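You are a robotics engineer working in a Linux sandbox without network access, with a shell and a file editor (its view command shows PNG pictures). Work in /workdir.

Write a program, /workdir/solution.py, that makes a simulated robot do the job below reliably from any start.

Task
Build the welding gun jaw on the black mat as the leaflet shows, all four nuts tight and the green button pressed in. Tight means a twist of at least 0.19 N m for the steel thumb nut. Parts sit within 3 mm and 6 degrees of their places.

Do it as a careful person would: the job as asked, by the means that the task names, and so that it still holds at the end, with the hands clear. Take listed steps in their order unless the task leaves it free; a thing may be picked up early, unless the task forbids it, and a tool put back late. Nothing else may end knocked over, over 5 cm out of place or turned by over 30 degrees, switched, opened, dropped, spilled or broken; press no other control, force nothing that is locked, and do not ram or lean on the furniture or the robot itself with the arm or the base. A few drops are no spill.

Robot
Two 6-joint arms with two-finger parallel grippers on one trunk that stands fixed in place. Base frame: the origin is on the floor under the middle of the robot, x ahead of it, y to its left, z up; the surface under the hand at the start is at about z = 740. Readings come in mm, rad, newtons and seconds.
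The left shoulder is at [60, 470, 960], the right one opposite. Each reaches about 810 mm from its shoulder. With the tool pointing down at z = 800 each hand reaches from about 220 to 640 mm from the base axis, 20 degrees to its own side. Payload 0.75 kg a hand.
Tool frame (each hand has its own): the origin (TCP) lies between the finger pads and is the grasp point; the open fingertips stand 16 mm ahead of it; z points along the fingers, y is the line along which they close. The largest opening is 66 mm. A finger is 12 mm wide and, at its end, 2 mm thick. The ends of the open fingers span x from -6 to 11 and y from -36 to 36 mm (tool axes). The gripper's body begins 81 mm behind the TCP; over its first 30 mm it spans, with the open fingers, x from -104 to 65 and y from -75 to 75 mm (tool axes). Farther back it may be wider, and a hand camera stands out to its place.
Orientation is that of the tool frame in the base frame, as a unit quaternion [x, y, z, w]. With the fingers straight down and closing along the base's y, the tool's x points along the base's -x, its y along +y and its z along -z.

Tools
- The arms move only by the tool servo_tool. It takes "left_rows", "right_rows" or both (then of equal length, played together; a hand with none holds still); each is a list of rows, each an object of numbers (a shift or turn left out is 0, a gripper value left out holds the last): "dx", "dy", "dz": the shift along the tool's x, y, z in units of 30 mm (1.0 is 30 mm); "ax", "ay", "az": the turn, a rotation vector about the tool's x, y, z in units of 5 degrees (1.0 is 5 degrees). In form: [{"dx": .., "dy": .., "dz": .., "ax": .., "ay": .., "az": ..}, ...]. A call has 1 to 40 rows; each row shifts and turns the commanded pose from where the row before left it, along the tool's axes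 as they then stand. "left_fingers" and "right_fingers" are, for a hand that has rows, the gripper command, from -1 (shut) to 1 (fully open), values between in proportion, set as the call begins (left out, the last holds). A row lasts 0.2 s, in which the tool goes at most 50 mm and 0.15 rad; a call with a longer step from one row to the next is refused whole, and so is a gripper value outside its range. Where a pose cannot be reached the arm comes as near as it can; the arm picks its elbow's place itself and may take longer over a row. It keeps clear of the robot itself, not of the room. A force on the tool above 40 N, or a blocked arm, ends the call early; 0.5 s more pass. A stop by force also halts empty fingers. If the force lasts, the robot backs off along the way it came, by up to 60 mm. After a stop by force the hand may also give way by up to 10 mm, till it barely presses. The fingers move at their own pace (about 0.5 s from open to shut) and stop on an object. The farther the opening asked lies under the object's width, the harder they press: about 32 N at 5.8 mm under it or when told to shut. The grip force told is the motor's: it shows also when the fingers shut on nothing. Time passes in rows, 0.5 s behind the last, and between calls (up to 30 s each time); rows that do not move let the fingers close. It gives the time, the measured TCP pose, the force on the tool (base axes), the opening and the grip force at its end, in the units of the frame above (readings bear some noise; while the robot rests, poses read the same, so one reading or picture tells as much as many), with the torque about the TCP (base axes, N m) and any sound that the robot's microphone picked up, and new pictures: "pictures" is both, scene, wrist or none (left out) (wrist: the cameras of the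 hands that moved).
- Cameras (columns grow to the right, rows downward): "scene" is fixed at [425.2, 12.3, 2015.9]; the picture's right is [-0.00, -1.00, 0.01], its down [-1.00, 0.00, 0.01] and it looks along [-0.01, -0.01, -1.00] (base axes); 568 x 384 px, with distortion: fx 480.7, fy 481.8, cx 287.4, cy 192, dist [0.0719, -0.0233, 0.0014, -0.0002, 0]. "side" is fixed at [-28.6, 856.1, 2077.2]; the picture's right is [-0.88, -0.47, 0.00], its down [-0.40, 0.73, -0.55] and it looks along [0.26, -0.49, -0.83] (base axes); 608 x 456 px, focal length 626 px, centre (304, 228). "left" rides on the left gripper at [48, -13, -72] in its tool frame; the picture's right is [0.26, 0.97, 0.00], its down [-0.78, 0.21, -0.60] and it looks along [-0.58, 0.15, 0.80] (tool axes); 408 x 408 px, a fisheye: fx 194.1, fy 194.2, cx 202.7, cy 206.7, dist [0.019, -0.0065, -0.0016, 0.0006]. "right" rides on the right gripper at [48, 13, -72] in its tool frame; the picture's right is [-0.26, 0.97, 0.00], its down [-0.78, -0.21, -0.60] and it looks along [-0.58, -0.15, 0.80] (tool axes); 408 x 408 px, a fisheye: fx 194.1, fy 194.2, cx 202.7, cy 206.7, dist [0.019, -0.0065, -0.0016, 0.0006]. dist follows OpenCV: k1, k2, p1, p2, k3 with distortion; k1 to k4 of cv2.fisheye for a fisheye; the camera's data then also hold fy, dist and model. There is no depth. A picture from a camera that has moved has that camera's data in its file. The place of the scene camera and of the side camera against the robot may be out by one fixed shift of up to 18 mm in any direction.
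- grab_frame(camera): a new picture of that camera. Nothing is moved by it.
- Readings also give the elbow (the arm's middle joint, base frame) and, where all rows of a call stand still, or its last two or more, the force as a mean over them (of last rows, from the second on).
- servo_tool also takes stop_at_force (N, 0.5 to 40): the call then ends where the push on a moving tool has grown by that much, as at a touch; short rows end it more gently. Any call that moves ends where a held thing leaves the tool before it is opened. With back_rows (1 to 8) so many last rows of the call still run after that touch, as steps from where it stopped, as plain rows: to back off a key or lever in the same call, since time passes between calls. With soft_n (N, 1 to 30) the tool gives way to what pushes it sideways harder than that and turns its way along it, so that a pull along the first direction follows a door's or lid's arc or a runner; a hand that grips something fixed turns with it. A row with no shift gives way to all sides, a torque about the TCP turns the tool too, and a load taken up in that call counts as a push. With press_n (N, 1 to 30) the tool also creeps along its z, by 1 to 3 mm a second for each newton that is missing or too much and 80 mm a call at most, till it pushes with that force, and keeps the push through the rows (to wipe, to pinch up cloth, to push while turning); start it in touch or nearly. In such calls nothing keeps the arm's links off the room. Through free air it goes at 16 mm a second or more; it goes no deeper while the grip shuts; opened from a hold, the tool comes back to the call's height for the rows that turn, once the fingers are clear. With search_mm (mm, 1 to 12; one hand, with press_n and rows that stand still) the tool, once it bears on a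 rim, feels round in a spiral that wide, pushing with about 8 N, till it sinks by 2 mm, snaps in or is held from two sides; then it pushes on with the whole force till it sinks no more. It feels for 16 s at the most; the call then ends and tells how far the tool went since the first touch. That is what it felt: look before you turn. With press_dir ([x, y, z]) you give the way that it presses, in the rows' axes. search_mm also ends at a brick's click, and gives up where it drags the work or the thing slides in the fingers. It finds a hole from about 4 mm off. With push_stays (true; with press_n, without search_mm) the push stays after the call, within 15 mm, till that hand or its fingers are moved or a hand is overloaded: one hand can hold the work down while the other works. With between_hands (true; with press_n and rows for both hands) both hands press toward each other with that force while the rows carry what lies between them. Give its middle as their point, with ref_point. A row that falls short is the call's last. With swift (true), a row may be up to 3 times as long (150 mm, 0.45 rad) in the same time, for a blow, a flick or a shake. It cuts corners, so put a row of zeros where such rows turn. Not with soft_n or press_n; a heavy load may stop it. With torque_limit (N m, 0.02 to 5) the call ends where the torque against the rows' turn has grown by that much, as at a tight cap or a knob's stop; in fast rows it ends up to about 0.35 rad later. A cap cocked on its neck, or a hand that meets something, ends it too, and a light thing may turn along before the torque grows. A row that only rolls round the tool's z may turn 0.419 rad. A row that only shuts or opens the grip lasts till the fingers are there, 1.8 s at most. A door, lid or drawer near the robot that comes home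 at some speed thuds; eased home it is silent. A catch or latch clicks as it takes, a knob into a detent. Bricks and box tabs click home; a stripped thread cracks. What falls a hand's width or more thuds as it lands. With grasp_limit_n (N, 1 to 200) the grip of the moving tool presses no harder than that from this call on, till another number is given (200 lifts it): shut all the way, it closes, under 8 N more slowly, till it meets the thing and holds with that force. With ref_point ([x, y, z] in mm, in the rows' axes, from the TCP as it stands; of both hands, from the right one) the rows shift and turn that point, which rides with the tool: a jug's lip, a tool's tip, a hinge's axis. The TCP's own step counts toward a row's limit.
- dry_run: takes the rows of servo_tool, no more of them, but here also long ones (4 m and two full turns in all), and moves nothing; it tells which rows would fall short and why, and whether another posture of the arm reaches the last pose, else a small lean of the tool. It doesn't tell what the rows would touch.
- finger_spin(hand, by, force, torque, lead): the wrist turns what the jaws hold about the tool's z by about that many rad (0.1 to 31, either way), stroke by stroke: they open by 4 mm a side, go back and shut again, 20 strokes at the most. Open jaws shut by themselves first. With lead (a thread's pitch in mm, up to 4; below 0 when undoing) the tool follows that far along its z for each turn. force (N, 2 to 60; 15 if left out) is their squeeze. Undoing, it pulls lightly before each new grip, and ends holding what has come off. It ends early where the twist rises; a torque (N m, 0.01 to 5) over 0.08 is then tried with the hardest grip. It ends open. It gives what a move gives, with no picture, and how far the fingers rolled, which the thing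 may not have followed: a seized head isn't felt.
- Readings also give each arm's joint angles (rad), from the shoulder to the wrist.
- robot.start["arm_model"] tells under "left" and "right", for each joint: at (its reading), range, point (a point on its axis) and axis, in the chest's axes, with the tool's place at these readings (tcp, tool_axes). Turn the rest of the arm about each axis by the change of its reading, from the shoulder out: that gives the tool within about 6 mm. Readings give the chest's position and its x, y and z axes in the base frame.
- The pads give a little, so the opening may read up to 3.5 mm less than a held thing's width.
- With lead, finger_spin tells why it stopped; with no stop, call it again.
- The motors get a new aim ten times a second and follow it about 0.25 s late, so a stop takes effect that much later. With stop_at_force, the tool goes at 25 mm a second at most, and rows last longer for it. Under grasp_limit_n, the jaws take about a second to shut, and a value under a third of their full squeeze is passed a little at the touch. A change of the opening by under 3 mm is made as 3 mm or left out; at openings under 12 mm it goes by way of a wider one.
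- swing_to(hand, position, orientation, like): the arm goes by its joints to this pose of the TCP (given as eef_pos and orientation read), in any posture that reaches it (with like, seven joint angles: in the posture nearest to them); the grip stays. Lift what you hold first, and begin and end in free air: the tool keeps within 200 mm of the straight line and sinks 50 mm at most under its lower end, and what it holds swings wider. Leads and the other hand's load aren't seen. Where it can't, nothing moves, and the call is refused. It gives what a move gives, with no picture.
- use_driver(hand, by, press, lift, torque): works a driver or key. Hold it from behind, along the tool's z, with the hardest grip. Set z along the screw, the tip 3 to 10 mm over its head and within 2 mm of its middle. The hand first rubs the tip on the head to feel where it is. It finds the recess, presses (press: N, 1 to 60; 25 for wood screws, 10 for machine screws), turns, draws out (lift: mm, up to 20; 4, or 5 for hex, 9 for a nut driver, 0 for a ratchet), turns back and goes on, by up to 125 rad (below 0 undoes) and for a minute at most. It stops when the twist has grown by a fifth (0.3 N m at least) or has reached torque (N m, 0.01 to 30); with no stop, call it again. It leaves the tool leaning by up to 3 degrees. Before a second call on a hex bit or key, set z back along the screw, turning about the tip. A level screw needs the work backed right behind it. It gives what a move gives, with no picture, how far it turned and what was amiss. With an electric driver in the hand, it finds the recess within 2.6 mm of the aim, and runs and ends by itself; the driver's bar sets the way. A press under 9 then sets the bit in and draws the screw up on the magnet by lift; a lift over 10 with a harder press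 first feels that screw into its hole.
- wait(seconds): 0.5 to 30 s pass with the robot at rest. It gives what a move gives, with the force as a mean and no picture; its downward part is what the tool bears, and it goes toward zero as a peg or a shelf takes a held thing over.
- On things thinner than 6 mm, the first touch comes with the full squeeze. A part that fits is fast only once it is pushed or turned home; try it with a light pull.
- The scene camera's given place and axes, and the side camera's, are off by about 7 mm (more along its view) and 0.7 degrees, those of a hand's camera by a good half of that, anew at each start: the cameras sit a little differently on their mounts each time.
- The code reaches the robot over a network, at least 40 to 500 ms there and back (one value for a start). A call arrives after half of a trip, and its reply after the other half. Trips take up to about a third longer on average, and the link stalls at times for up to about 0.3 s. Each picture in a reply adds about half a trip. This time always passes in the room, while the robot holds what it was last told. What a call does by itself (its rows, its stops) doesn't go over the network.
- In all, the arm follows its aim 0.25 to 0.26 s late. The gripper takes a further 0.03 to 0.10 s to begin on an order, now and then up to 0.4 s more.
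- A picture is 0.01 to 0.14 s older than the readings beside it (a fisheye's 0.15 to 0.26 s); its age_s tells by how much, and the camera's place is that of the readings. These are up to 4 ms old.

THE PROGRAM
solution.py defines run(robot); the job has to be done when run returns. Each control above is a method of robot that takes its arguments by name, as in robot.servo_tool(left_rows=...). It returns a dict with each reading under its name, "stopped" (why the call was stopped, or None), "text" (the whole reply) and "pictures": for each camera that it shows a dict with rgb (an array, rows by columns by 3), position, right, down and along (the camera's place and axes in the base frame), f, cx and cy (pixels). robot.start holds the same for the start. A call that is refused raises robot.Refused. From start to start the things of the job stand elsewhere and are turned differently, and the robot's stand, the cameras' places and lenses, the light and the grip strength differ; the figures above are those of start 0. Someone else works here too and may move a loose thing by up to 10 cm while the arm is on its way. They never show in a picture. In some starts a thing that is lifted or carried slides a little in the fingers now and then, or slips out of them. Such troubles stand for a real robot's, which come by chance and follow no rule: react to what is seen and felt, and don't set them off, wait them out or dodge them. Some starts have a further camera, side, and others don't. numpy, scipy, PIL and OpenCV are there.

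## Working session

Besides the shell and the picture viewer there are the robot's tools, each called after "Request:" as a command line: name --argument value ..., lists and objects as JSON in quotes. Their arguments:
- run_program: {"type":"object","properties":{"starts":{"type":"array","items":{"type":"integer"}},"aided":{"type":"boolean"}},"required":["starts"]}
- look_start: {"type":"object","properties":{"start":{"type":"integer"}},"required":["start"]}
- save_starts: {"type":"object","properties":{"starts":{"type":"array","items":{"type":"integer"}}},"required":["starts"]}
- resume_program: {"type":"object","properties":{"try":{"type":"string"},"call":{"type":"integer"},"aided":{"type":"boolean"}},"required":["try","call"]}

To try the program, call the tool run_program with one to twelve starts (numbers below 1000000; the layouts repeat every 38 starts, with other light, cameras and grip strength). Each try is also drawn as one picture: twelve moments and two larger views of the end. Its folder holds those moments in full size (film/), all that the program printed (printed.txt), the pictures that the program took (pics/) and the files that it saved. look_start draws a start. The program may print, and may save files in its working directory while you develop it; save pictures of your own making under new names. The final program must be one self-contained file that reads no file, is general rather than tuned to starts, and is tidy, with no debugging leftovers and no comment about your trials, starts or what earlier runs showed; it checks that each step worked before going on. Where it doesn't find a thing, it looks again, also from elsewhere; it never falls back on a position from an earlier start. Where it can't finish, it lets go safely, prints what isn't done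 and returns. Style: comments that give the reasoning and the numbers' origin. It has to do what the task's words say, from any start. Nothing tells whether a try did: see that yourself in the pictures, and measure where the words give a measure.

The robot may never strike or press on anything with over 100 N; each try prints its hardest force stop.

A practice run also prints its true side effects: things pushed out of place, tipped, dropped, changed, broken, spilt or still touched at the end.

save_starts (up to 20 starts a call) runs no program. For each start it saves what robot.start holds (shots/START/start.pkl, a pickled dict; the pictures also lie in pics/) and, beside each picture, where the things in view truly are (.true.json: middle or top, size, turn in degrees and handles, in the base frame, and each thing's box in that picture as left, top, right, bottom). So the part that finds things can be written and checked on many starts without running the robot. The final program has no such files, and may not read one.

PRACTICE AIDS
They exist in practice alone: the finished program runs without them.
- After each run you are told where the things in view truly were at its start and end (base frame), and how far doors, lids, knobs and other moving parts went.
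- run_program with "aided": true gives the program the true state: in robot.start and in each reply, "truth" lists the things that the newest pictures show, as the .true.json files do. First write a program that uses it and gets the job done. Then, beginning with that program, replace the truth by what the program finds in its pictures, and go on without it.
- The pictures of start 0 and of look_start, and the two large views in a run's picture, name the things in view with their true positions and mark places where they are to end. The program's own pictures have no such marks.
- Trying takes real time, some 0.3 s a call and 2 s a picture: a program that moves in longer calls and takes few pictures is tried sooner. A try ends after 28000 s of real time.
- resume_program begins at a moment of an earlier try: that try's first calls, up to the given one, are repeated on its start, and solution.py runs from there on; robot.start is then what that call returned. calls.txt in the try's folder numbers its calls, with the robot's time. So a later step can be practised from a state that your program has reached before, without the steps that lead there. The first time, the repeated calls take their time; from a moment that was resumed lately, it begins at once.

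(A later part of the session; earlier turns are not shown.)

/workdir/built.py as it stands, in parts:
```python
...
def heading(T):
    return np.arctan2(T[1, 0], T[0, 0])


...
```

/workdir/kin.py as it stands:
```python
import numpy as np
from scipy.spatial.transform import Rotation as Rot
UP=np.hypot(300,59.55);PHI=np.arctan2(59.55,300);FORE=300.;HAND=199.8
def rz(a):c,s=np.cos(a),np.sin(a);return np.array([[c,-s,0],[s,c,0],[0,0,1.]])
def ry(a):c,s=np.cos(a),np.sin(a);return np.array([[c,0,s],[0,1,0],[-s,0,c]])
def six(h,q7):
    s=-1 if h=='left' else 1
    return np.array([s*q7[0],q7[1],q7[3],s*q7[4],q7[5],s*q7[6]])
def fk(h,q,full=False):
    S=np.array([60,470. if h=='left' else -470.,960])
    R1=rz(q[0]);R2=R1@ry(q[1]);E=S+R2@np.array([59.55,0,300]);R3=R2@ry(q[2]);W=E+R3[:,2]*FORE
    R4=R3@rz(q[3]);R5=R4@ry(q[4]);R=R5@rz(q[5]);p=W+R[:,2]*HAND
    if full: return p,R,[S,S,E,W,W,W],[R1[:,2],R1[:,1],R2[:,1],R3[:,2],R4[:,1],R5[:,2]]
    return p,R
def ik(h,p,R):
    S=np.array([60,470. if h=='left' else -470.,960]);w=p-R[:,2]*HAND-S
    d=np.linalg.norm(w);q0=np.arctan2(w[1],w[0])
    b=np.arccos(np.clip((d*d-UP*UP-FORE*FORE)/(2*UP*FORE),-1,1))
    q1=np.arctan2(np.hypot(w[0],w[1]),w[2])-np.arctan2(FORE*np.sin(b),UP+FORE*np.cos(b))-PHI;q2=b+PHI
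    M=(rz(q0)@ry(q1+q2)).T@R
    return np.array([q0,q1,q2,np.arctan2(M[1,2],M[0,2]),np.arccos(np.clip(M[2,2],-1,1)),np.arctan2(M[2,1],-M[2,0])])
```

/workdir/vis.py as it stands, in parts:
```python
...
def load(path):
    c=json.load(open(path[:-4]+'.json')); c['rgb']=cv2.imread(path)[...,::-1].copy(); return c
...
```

```bash
cd /workdir; cat > t6.py <<'E'
from bundle import *
from kin import six
P,runs=pickle.load(open('bundle.pkl','rb'))
for R in runs[1:]:
    print('start',R['s'])
    for i,v in enumerate(R['V']):
        d=gap(v.told,v.T);q=six(v.hand,v.r[v.hand+'_joint angles']);az=rot(Z*q[0])
        print(i,v.hand[0],np.round(np.degrees(q)).astype(int),'dp',np.round(d[:3]@az,1),'dr',np.round(np.degrees(d[3:])@az,1),'%.2f'%(v.inl[0]/max(1,v.inl[1])),v.inl[1])
for R in runs: print([(n,T[:3,3].round(1).tolist(),round(heading(T)/DEG,1)) for n,T in R['B'][:3]])
E
python3 t6.py
```

```text
start 11
0 l [-36  35  57   0  73   0] dp [0.1 5.4 4.7] dr [ 0.6  0.9 -0.4] 0.92 900
1 l [-37  48  46   0  76  43] dp [4.4 3.9 5.6] dr [ 0.5  1.3 -0.3] 0.93 572
2 l [-34  48  46   0  76 -43] dp [-0.5  6.3  3.6] dr [ 0.6  1.  -0.4] 0.88 787
3 l [-33  55  40   0  80 -87] dp [-2.   4.8  3. ] dr [ 0.7  1.1 -0.3] 0.84 1027
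4 l [-36  43  69   0  51   0] dp [1.1 5.7 4. ] dr [ 0.6  1.2 -0.5] 0.92 566
5 l [-36  32 100   0  10   0] dp [-0.9  6.1  3.9] dr [ 0.6  1.4 -0.5] 0.86 618
6 l [-38  49  50   0  70  58] dp [4.6 3.1 4.9] dr [ 0.5  1.4 -0.4] 0.89 488
7 l [-13  41  50   0  91   0] dp [3.5 4.4 5.7] dr [ 0.4  0.9 -0.3] 0.84 976
8 l [-15  41  65   0  75  48] dp [4.9 1.8 5.6] dr [ 0.4  1.  -0.3] 0.85 815
9 l [-10  41  66   0  74 -58] dp [-0.1  4.8  4.9] dr [ 0.4  0.9 -0.4] 0.79 685
10 l [-13  20 121  15   1 -15] dp [-1.2  4.1  3.3] dr [ 0.7  0.9 -0.2] 0.83 630
11 l [-18  34 101  14   0 -15] dp [-1.   4.3  3.2] dr [ 0.8  1.  -0.3] 0.88 548
12 l [ -4  31 105   0  -2   0] dp [-0.2  3.7  5.2] dr [ 0.4  1.2 -0.3] 0.87 336
13 l [-19  19 116   0  44   0] dp [1.9 5.5 5.2] dr [ 0.5  1.  -0.3] 0.83 875
14 l [-19  15 126   0  30   0] dp [0.8 5.3 4.7] dr [ 0.5  1.1 -0.3] 0.86 913
15 l [-23  12 118  -1  52  56] dp [3.4 1.9 4.8] dr [ 0.4  1.2 -0.3] 0.82 1138
16 l [-16  12 117   0  52 -56] dp [-2.3  5.1  4.4] dr [ 0.4  1.  -0.4] 0.84 516
17 l [-43  51  55   0  73   0] dp [2.5 6.8 4.1] dr [ 0.4  1.3 -0.4] 0.84 721
18 l [-43  31 106   1  10   0] dp [-1.4  7.1  3.2] dr [ 0.5  1.3 -0.6] 0.88 596
19 l [ 9 35 87 -1 58  1] dp [ 1.9  0.5 -1.7] dr [ 0.3 -1.1 -0.8] 0.61 89
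20 l [  8  22 126   1  -1  -2] dp [3.5 3.7 2.5] dr [ 0.9  0.  -1.6] 0.63 73
21 l [-42  30  97   0  53   0] dp [0.7 7.7 4.4] dr [ 0.6  1.  -0.6] 0.88 789
22 l [-42  26 108   0  37   0] dp [0.3 7.1 4.1] dr [ 0.4  1.3 -0.5] 0.87 751
23 l [ 1 61 38 -1 61  1] dp [0.1 2.3 5.9] dr [ 1.1 -0.5 -0.1] 0.95 37
24 l [ 1 51 70 -1 27  0] dp [1.6 3.  5.7] dr [ 0.9  1.3 -0. ] 0.98 53
25 l [-4 56 48  0 51  0] dp [0.6 2.8 3.7] dr [ 1.3 -0.3 -0.2] 1.00 41
26 l [-4 52 67 -1 29  0] dp [1.9 4.  4.6] dr [ 0.4  1.  -0.4] 0.99 80
27 r [50 42 54  0 49  0] dp [-6.1 -7.1 -1.5] dr [ 1.7  0.2 -1.4] 0.86 640
28 r [48 53 51  2 36 41] dp [-3.4 -5.1 -0.5] dr [ 1.5  0.4 -1.7] 0.88 976
29 r [ 52  53  51  -2  36 -42] dp [ -4.6 -11.8  -2.3] dr [ 1.9  0.2 -1.4] 0.84 983
30 r [50 57 50  0 27  0] dp [-4.2 -8.8 -2.7] dr [ 1.6  0.4 -1.7] 0.83 952
31 r [59 49 52  0 70  0] dp [-6.5 -6.7  1.7] dr [ 1.6  0.6 -1.4] 0.87 595
32 r [57 55 45  0 74 58] dp [-2.5 -3.5  3.9] dr [ 1.5  1.1 -1.4] 0.93 761
33 r [ 61  56  45   0  75 -57] dp [ -5.5 -11.    0.8] dr [ 1.9  0.3 -1.3] 0.94 594
34 r [59 54 52  0 66  0] dp [-6.6 -6.9  1.5] dr [ 1.6  0.5 -1.5] 0.84 552
35 r [30 35 76  1 70  0] dp [-5.7 -4.7  2.8] dr [ 1.4  0.5 -1.7] 0.88 848
36 r [27 35 83  1 62 57] dp [-2.3 -1.5  3.2] dr [ 1.2  1.1 -1.9] 0.88 722
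37 r [ 32  35  83   1  62 -57] dp [-5.5 -9.3  0.9] dr [ 1.6  0.4 -1.9] 0.92 1402
38 r [ 29  20 124  64   3 -70] dp [-5.4 -6.1 -1.7] dr [ 1.2  0.4 -2.3] 0.87 812
39 r [22 62 22 -1 88 -3] dp [-9.8 -6.5 -7.9] dr [ 1.5  2.2 -1. ] 0.99 386
40 r [20 62 36 -1 76 55] dp [-2.  -3.   2.2] dr [ 1.3  0.8 -1.1] 0.92 252
41 r [ 24  61  38  -1  76 -61] dp [ -2.8 -11.    1.2] dr [ 1.9  0.4 -1.4] 0.86 764
42 r [ 21  38  90   6  16 -11] dp [-4.4 -6.9 -2. ] dr [ 1.3  0.4 -2.4] 0.89 410
43 r [37 27 89 -1 67 -4] dp [-6.6 -4.8  2.7] dr [ 1.3  0.6 -1.9] 0.89 886
44 r [34 28 94 -2 60 53] dp [-3.4 -1.5  3.6] dr [ 1.1  0.9 -2. ] 0.88 851
45 r [ 40  28  96  -1  59 -61] dp [-6.3 -9.1  1.2] dr [ 1.5  0.4 -2.1] 0.91 1265
46 r [ 34  13 133  76   6 -89] dp [-5.5 -6.1 -0.6] dr [ 1.   0.3 -1.6] 0.81 924
start 27
0 l [-39  33  58   0  79   0] dp [-0.6 -6.3  1.5] dr [ 3.5 -1.9 -0.1] 0.93 1059
1 l [-41  44  52   0  79  43] dp [ 1.  -6.   2.9] dr [ 3.2 -2.  -0.3] 0.86 632
2 l [-37  44  51   0  79 -43] dp [-1.1 -8.3 -0.9] dr [ 3.8 -1.5 -0.4] 0.86 968
3 l [-36  50  49   0  81 -87] dp [-0.6 -9.7 -0.5] dr [ 3.7 -1.2 -0.6] 0.85 1101
4 l [-39  34  83   0  44   0] dp [-1.2 -6.8  0.3] dr [ 3.1 -1.9 -1.5] 0.82 684
5 l [-39  26 110   2   5  -2] dp [-2.9 -9.2  1.2] dr [ 1.7 -1.7 -2.5] 0.85 673
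6 l [-41  54  41   0  85  58] dp [ 2.1 -6.6  2.6] dr [ 3.1 -2.  -0.4] 0.89 562
7 l [-14  29  70   0  83   0] dp [-1.9 -3.4  1.5] dr [ 3.7 -2.  -0.9] 0.85 998
8 l [-16  30  83   0  67  48] dp [-0.2 -3.2  3.7] dr [ 3.2 -2.2 -1. ] 0.86 831
9 l [-12  30  84  -1  66 -57] dp [-4.  -4.9  0.5] dr [ 3.6 -1.5 -1.2] 0.82 687
10 l [-15  13 129  36   3 -42] dp [-4.7 -8.2  4. ] dr [ 0.8 -1.2 -2.1] 0.89 722
11 l [-19  28 109  56   1 -61] dp [ -4.4 -10.    4. ] dr [ 0.9 -0.8 -3. ] 0.89 534
12 l [-19  28 109  59   1 -64] dp [ -4.6 -10.6   3.3] dr [ 1.1 -0.8 -3.3] 0.89 531
13 l [-35  16 116  -4  49   1] dp [-2.3 -2.9 -0.3] dr [ 3.  -1.8 -1.9] 0.81 971
14 l [-36  12 126  -5  35   1] dp [-2.5 -2.9  0. ] dr [ 2.7 -1.7 -2. ] 0.83 947
15 l [-39  10 116  -4  57  56] dp [ 1.5 -2.4  3.2] dr [ 2.7 -1.8 -1.6] 0.86 854
16 l [-32  10 116  -4  57 -56] dp [-4.2 -5.8 -0.6] dr [ 3.5 -1.3 -1.8] 0.85 991
17 l [-45  12 121  -4  48   2] dp [-1.1 -3.4  0.1] dr [ 2.9 -1.6 -1.9] 0.86 1155
18 l [-45   8 131  -6  34   3] dp [-1.2 -3.5  0.5] dr [ 2.6 -1.7 -2. ] 0.84 1074
19 l [-7 40 77 -2 66 -3] dp [-2.9 -2.5  1.3] dr [ 3.5 -1.8 -1.4] 0.83 381
20 l [ -8  23 119  10   8 -16] dp [-4.5 -6.1  2.6] dr [ 1.6 -1.9 -2.3] 0.83 455
21 l [-50  31  91  -3  60   2] dp [-0.3 -5.4 -1.3] dr [ 3.4 -1.8 -1.3] 0.90 810
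22 l [-50  27 102  -5  45   3] dp [-0.7 -5.3 -0.3] dr [ 2.9 -1.6 -1.7] 0.88 708
23 l [-45  38  77  -4  66   1] dp [-0.7 -6.1 -0.9] dr [ 3.5 -1.7 -1.3] 0.91 786
24 l [-45  22 119 -16   8  14] dp [-2.5 -7.4  0.3] dr [ 2.2 -1.6 -2. ] 0.86 781
25 l [-46  19 113  -4  50   2] dp [-0.8 -3.7 -0.4] dr [ 3.  -1.6 -1.9] 0.88 867
26 l [-46  14 123  -5  36   3] dp [-1.1 -3.5  0.2] dr [ 2.6 -1.6 -2. ] 0.86 804
27 r [53 42 51  0 57  0] dp [-5.2 -7.6  3.9] dr [ 2.  -0.3  0.4] 0.88 737
28 r [52 50 54  2 41 42] dp [-4.7 -8.7  3.4] dr [ 1.5 -0.3 -0.4] 0.87 1016
29 r [ 55  50  54  -1  41 -42] dp [-3.5 -8.3  2.8] dr [2.1 0.1 0. ] 0.89 1077
30 r [53 53 55  1 32 -1] dp [-3.9 -9.3  2.9] dr [ 1.6 -0.5 -0.4] 0.85 898
31 r [57 51 48  0 78  0] dp [-3.5 -6.9  4.1] dr [ 3.  -0.1  0.3] 0.91 802
32 r [55 57 42  0 81 58] dp [-4.2 -6.7  6.3] dr [2.7 0.2 0.3] 0.88 915
33 r [ 59  57  43   0  81 -58] dp [-2.9 -6.2  1.8] dr [3.4 0.1 0.4] 0.93 583
34 r [57 50 61  1 61 -1] dp [-3.  -6.6  4.4] dr [ 2.8 -0.  -0.2] 0.89 851
35 r [28 24 96  1 61  0] dp [-2.6 -5.5  3.8] dr [ 2.6 -0.  -0.6] 0.87 898
36 r [ 25  24 102   1  54  56] dp [-2.7 -6.2  4.9] dr [ 2.   0.2 -0.9] 0.90 668
37 r [ 30  24 102   1  54 -58] dp [-2.8 -4.8  1.8] dr [ 2.8  0.3 -0.8] 0.90 1057
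38 r [ 27  12 135  72   5 -85] dp [-1.2 -7.5  3. ] dr [ 1.1 -0.4 -0.6] 0.82 695
39 r [ 28  65  20  -4 101  -6] dp [-3.2 -5.   3.9] dr [ 2.2 -0.4  1.3] 0.82 409
40 r [26 61 40 -4 87 52] dp [-3.1 -8.8  5.4] dr [2.9 0.5 0.1] 0.85 349
41 r [ 30  60  43  -4  86 -63] dp [-2.1 -7.6  0.4] dr [ 3.5  0.4 -0. ] 0.89 973
42 r [ 25  31 105  11  12 -20] dp [-2.4 -9.3  2.2] dr [ 1.3 -0.2 -1.4] 0.84 333
43 r [ 32  17 106  -3  64  -7] dp [-2.7 -4.   3.4] dr [ 2.7  0.2 -0.8] 0.89 886
44 r [ 29  18 111  -5  56  50] dp [-3.3 -4.7  4.7] dr [ 2.2  0.3 -1. ] 0.90 661
45 r [ 35  18 113  -4  56 -64] dp [-3.4 -3.6  1.3] dr [ 2.9  0.5 -1.1] 0.89 859
46 r [ 31  15 120  -2  43  -9] dp [-3.3 -4.4  3. ] dr [ 2.2  0.1 -1.2] 0.86 862
[('tray', [505.1, 362.2, 740.0], np.float64(-89.9)), ('mat', [505.7, 43.2, 740.0], np.float64(-90.0)), ('base', [454.7, 169.0, 742.0], np.float64(-89.9))]
[('tray', [555.2, 362.5, 740.0], np.float64(-90.0)), ('mat', [554.7, 43.7, 740.0], np.float64(-90.1)), ('base', [504.4, 169.4, 742.0], np.float64(-90.1))]
[('tray', [505.2, 362.7, 740.0], np.float64(-90.1)), ('mat', [504.4, 43.8, 740.0], np.float64(-90.2)), ('base', [454.4, 169.7, 742.0], np.float64(-90.2))]
```

```bash
cd /workdir; cat > t7.py <<'E'
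from bundle import *
import kin
P,runs=pickle.load(open('bundle.pkl','rb'))
def feats(v,which):
    h=v.hand;q=kin.six(h,v.r[h+'_joint angles']);p,R,O,A=kin.fk(h,q,True);e=v.told[:3,3]
    Jq=np.array([np.r_[np.cross(a,e-o),a] for o,a in zip(O,A)]).T
    cols=[];sg=[]
    cols+=list(Jq.T*DEG);sg+=[2]*6
    Rt=R
    for a in Rt.T: cols.append(np.r_[a,0,0,0]);sg.append(3)
    for a in Rt.T: cols.append(np.r_[0,0,0,a]*DEG);sg.append(.4)
    if 'g' in which:
        m=[(O[1]+O[2])/2,O[2]+.5*(O[3]-O[2]),O[3]+R[:,2]*100];ms=[.8,.8,1.]
        for j,k in ((1,0),(2,1),(3,2),(4,2)):
            t=sum(np.cross(m[i]-O[j],-Z*ms[i]*9.8e-3)@A[j] for i in range(k,3));cols.append(Jq[:,j]*DEG*t);sg.append(.5)
    if 'b' in which:
        _,pc,Rc=v.r['cmd']
        for j in range(6):
            cols.append(Jq[:,j]*DEG*np.sign(v.dq[j]));sg.append(.3)
    if 's' in which:
        for a in np.eye(3): cols.append(np.r_[a,0,0,0]);sg.append(3)
        for a in np.eye(3): cols.append(np.r_[np.cross(a,e-O[0]),a]*DEG);sg.append(.4)
    return np.array(cols).T,np.array(sg)
for which in ('','g','gb','gs'):
  print('MODEL',which)
  for R in runs:
    for h in ('left','right'):
        V=[v for v in R['V'] if v.hand==h];prev=None
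        for v in V:
            q=kin.six(h,v.r[h+'_joint angles']);v.dq=q-prev if prev is not None else q*0;prev=q
        V=[v for v in V if v.inl[1]>450]
        F=[feats(v,which) for v in V];sg=F[0][1];W=np.array([1/.5]*3+[1/(.15*DEG)]*3)
        A=np.vstack([f[0]*W[:,None] for f in F]+[np.diag(1/sg)]);b=np.concatenate([gap(v.told,v.T)*W for v in V]+[sg*0])
        x=np.linalg.lstsq(A,b,rcond=None)[0];r=(b-A@x)[:6*len(V)].reshape(-1,6)/W
        print(R['s'],h[0],len(V),'rms',r[:,:3].std(0),r[:,3:].std(0)/DEG,'x',x)
E
python3 t7.py
```

```text
MODEL 
6 l 22 rms [1.44 0.81 1.12] [0.17 0.34 0.2 ] x [-0.74  0.89 -1.24  2.04  1.72  1.25  3.28  0.81  2.58 -0.23 -0.29 -0.07]
6 r 17 rms [0.82 0.53 0.7 ] [0.27 0.12 0.13] x [ 0.35 -0.38  0.34 -1.01 -0.12  0.91 -2.28 -2.68 -0.93 -0.58 -0.5   0.04]
11 l 20 rms [1.08 1.3  0.56] [0.12 0.17 0.14] x [ 0.14  0.42 -0.52  0.52  1.    0.29 -2.44  3.21 -5.07  0.03  0.17  0.05]
11 r 17 rms [0.47 0.81 0.4 ] [0.2  0.1  0.19] x [-1.11 -0.13  0.16  1.75  0.57 -0.07  4.77 -0.33 -1.16  0.2  -0.12  0.  ]
27 l 26 rms [0.63 1.49 1.11] [0.15 0.19 0.21] x [-1.52 -0.5   0.68  3.02 -1.44 -1.38  0.98  0.68 -1.49 -0.66 -0.51 -0.08]
27 r 17 rms [1.14 0.54 0.46] [0.15 0.15 0.22] x [-1.22 -0.4   0.42  2.78  0.51 -2.    0.31 -1.19 -1.74 -0.22 -0.6  -0.01]
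MODEL g
6 l 22 rms [1.22 0.81 1.04] [0.14 0.35 0.2 ] x [-0.74  0.56  0.    2.07  1.9   1.2   3.42  0.83  2.84 -0.2  -0.33 -0.04  0.05 -0.4  -0.29 -0.07]
6 r 17 rms [0.72 0.56 0.77] [0.21 0.13 0.14] x [ 0.35  0.13 -0.32 -1.   -0.17  0.91 -2.36 -2.68 -1.48 -0.58 -0.5   0.04 -0.06  0.19 -0.15 -0.49]
11 l 20 rms [0.79 1.16 0.55] [0.1  0.2  0.14] x [ 0.13  0.01  0.89  0.53  1.26  0.28 -2.23  3.2  -4.91  0.04  0.06  0.05  0.07 -0.47 -0.08  0.12]
11 r 17 rms [0.56 0.71 0.44] [0.15 0.1  0.18] x [-1.11 -0.09  0.45  1.77  0.69 -0.08  4.93 -0.36 -1.8   0.22 -0.14  0.01  0.01 -0.12  0.46 -0.37]
27 l 26 rms [0.59 1.4  1.01] [0.14 0.21 0.2 ] x [-1.54 -0.99  0.69  3.08 -1.5  -1.43  0.96  0.77 -0.6  -0.63 -0.45 -0.09  0.04  0.01 -1.15  0.76]
27 r 17 rms [1.01 0.59 0.6 ] [0.12 0.15 0.23] x [-1.22 -0.22 -0.22  2.78  0.44 -1.99  0.14 -1.19 -1.77 -0.23 -0.56 -0.02 -0.03  0.21  0.05 -0.45]
MODEL gb
6 l 22 rms [1.15 0.86 0.99] [0.14 0.35 0.18] x [-0.74  0.52  0.14  2.08  1.89  1.2   3.07  0.72  2.85 -0.19 -0.36 -0.03  0.05 -0.41 -0.31 -0.06 -0.07 -0.02 -0.06  0.01 -0.03 -0.01]
6 r 17 rms [0.74 0.52 0.65] [0.22 0.13 0.14] x [ 0.35  0.08 -0.53 -1.01 -0.11  0.91 -2.56 -2.73 -1.36 -0.58 -0.52  0.04 -0.05  0.25 -0.13 -0.55 -0.02 -0.03  0.09  0.02  0.09  0.01]
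11 l 20 rms [0.77 1.08 0.54] [0.1  0.19 0.14] x [ 0.12 -0.08  1.    0.58  1.21  0.28 -2.85  2.89 -4.99  0.08  0.03  0.04  0.07 -0.46 -0.06  0.14 -0.09 -0.03 -0.02 -0.01  0.01  0.04]
11 r 17 rms [0.55 0.69 0.46] [0.13 0.11 0.17] x [-1.11 -0.09  0.47  1.77  0.67 -0.07  4.77 -0.37 -1.78  0.22 -0.13  0.01  0.01 -0.11  0.32 -0.36 -0.02  0.01 -0.   -0.05  0.03  0.07]
27 l 26 rms [0.6  1.35 0.99] [0.13 0.22 0.19] x [-1.55 -1.04  0.69  3.1  -1.49 -1.44  1.07  0.8  -0.61 -0.62 -0.44 -0.09  0.05  0.01 -0.92  0.58  0.01 -0.03 -0.02 -0.   -0.08 -0.15]
27 r 17 rms [1.01 0.58 0.59] [0.12 0.16 0.21] x [-1.22 -0.23 -0.24  2.79  0.45 -2.    0.08 -1.2  -1.74 -0.22 -0.58 -0.02 -0.03  0.22 -0.04 -0.45 -0.   -0.02  0.   -0.05  0.    0.07]
MODEL gs
6 l 22 rms [0.6  0.8  0.83] [0.13 0.28 0.2 ] x [-0.48 -0.45  0.02  2.    1.93  1.35  3.92  1.23  2.77 -0.05 -0.35  0.04  0.05 -0.24 -0.06 -0.17  1.15 -3.59 -1.53  0.41  0.3  -0.02]
6 r 17 rms [0.33 0.29 0.28] [0.08 0.05 0.1 ] x [ 0.38 -0.97 -0.08 -1.32 -0.01  1.   -2.54 -2.46 -1.54 -0.47 -0.42  0.07  0.01 -0.04  0.12 -0.35 -1.24 -1.93  0.17 -0.36  0.93  0.02]
11 l 20 rms [0.42 0.43 0.27] [0.06 0.11 0.1 ] x [-0.07 -0.78  1.2   0.31  1.1   0.23 -2.14  3.06 -3.95  0.09 -0.05 -0.02  0.05 -0.17 -0.    0.16  5.36 -0.61 -1.74  0.15 -0.31 -0.  ]
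11 r 17 rms [0.38 0.28 0.39] [0.1  0.09 0.18] x [-0.78 -0.72  0.7   1.72  0.5   0.2   5.   -0.   -0.88  0.27 -0.24  0.02  0.01 -0.01  0.45 -0.42  3.54 -0.99  0.91 -0.2   0.25 -0.03]
27 l 26 rms [0.45 0.36 0.53] [0.12 0.12 0.2 ] x [-0.99  0.24  0.37  2.94 -1.65 -0.95  1.25  1.26 -0.56 -0.35 -0.35 -0.06  0.01 -0.13  0.11  0.43 -5.74 -1.83  3.28  0.28 -0.24 -0.04]
27 r 17 rms [0.41 0.27 0.25] [0.1  0.09 0.19] x [-1.04 -0.67  0.22  2.7   0.69 -1.81 -0.13 -0.99 -1.92 -0.12 -0.45 -0.07  0.03 -0.13  0.48 -0.24 -1.09 -3.16 -0.32 -0.1   0.38 -0.04]
```

```bash
cd /workdir; ls; wc -l src/*.py *.py; ls runs
```

```text
built.py
bundle.pkl
bundle.py
dev.py
exp_base.py
kin.py
models_dev.py
pics
runs
shots
solution.py
src
start0
t1.py
t2.py
t3.py
t4.py
t5.py
t6.py
t7.py
tab.py
v
vis.py
  248 src/a_geometry.py
  125 src/b_camera.py
  373 built.py
   84 bundle.py
   24 dev.py
   34 exp_base.py
   21 kin.py
   64 models_dev.py
   92 solution.py
   13 t1.py
    9 t2.py
    9 t3.py
    4 t4.py
    6 t5.py
    9 t6.py
   35 t7.py
   14 tab.py
   50 vis.py
 1214 total
003_start0
004_start20
005_start20
006_start11
006_start26
006_start27
006_start6
```

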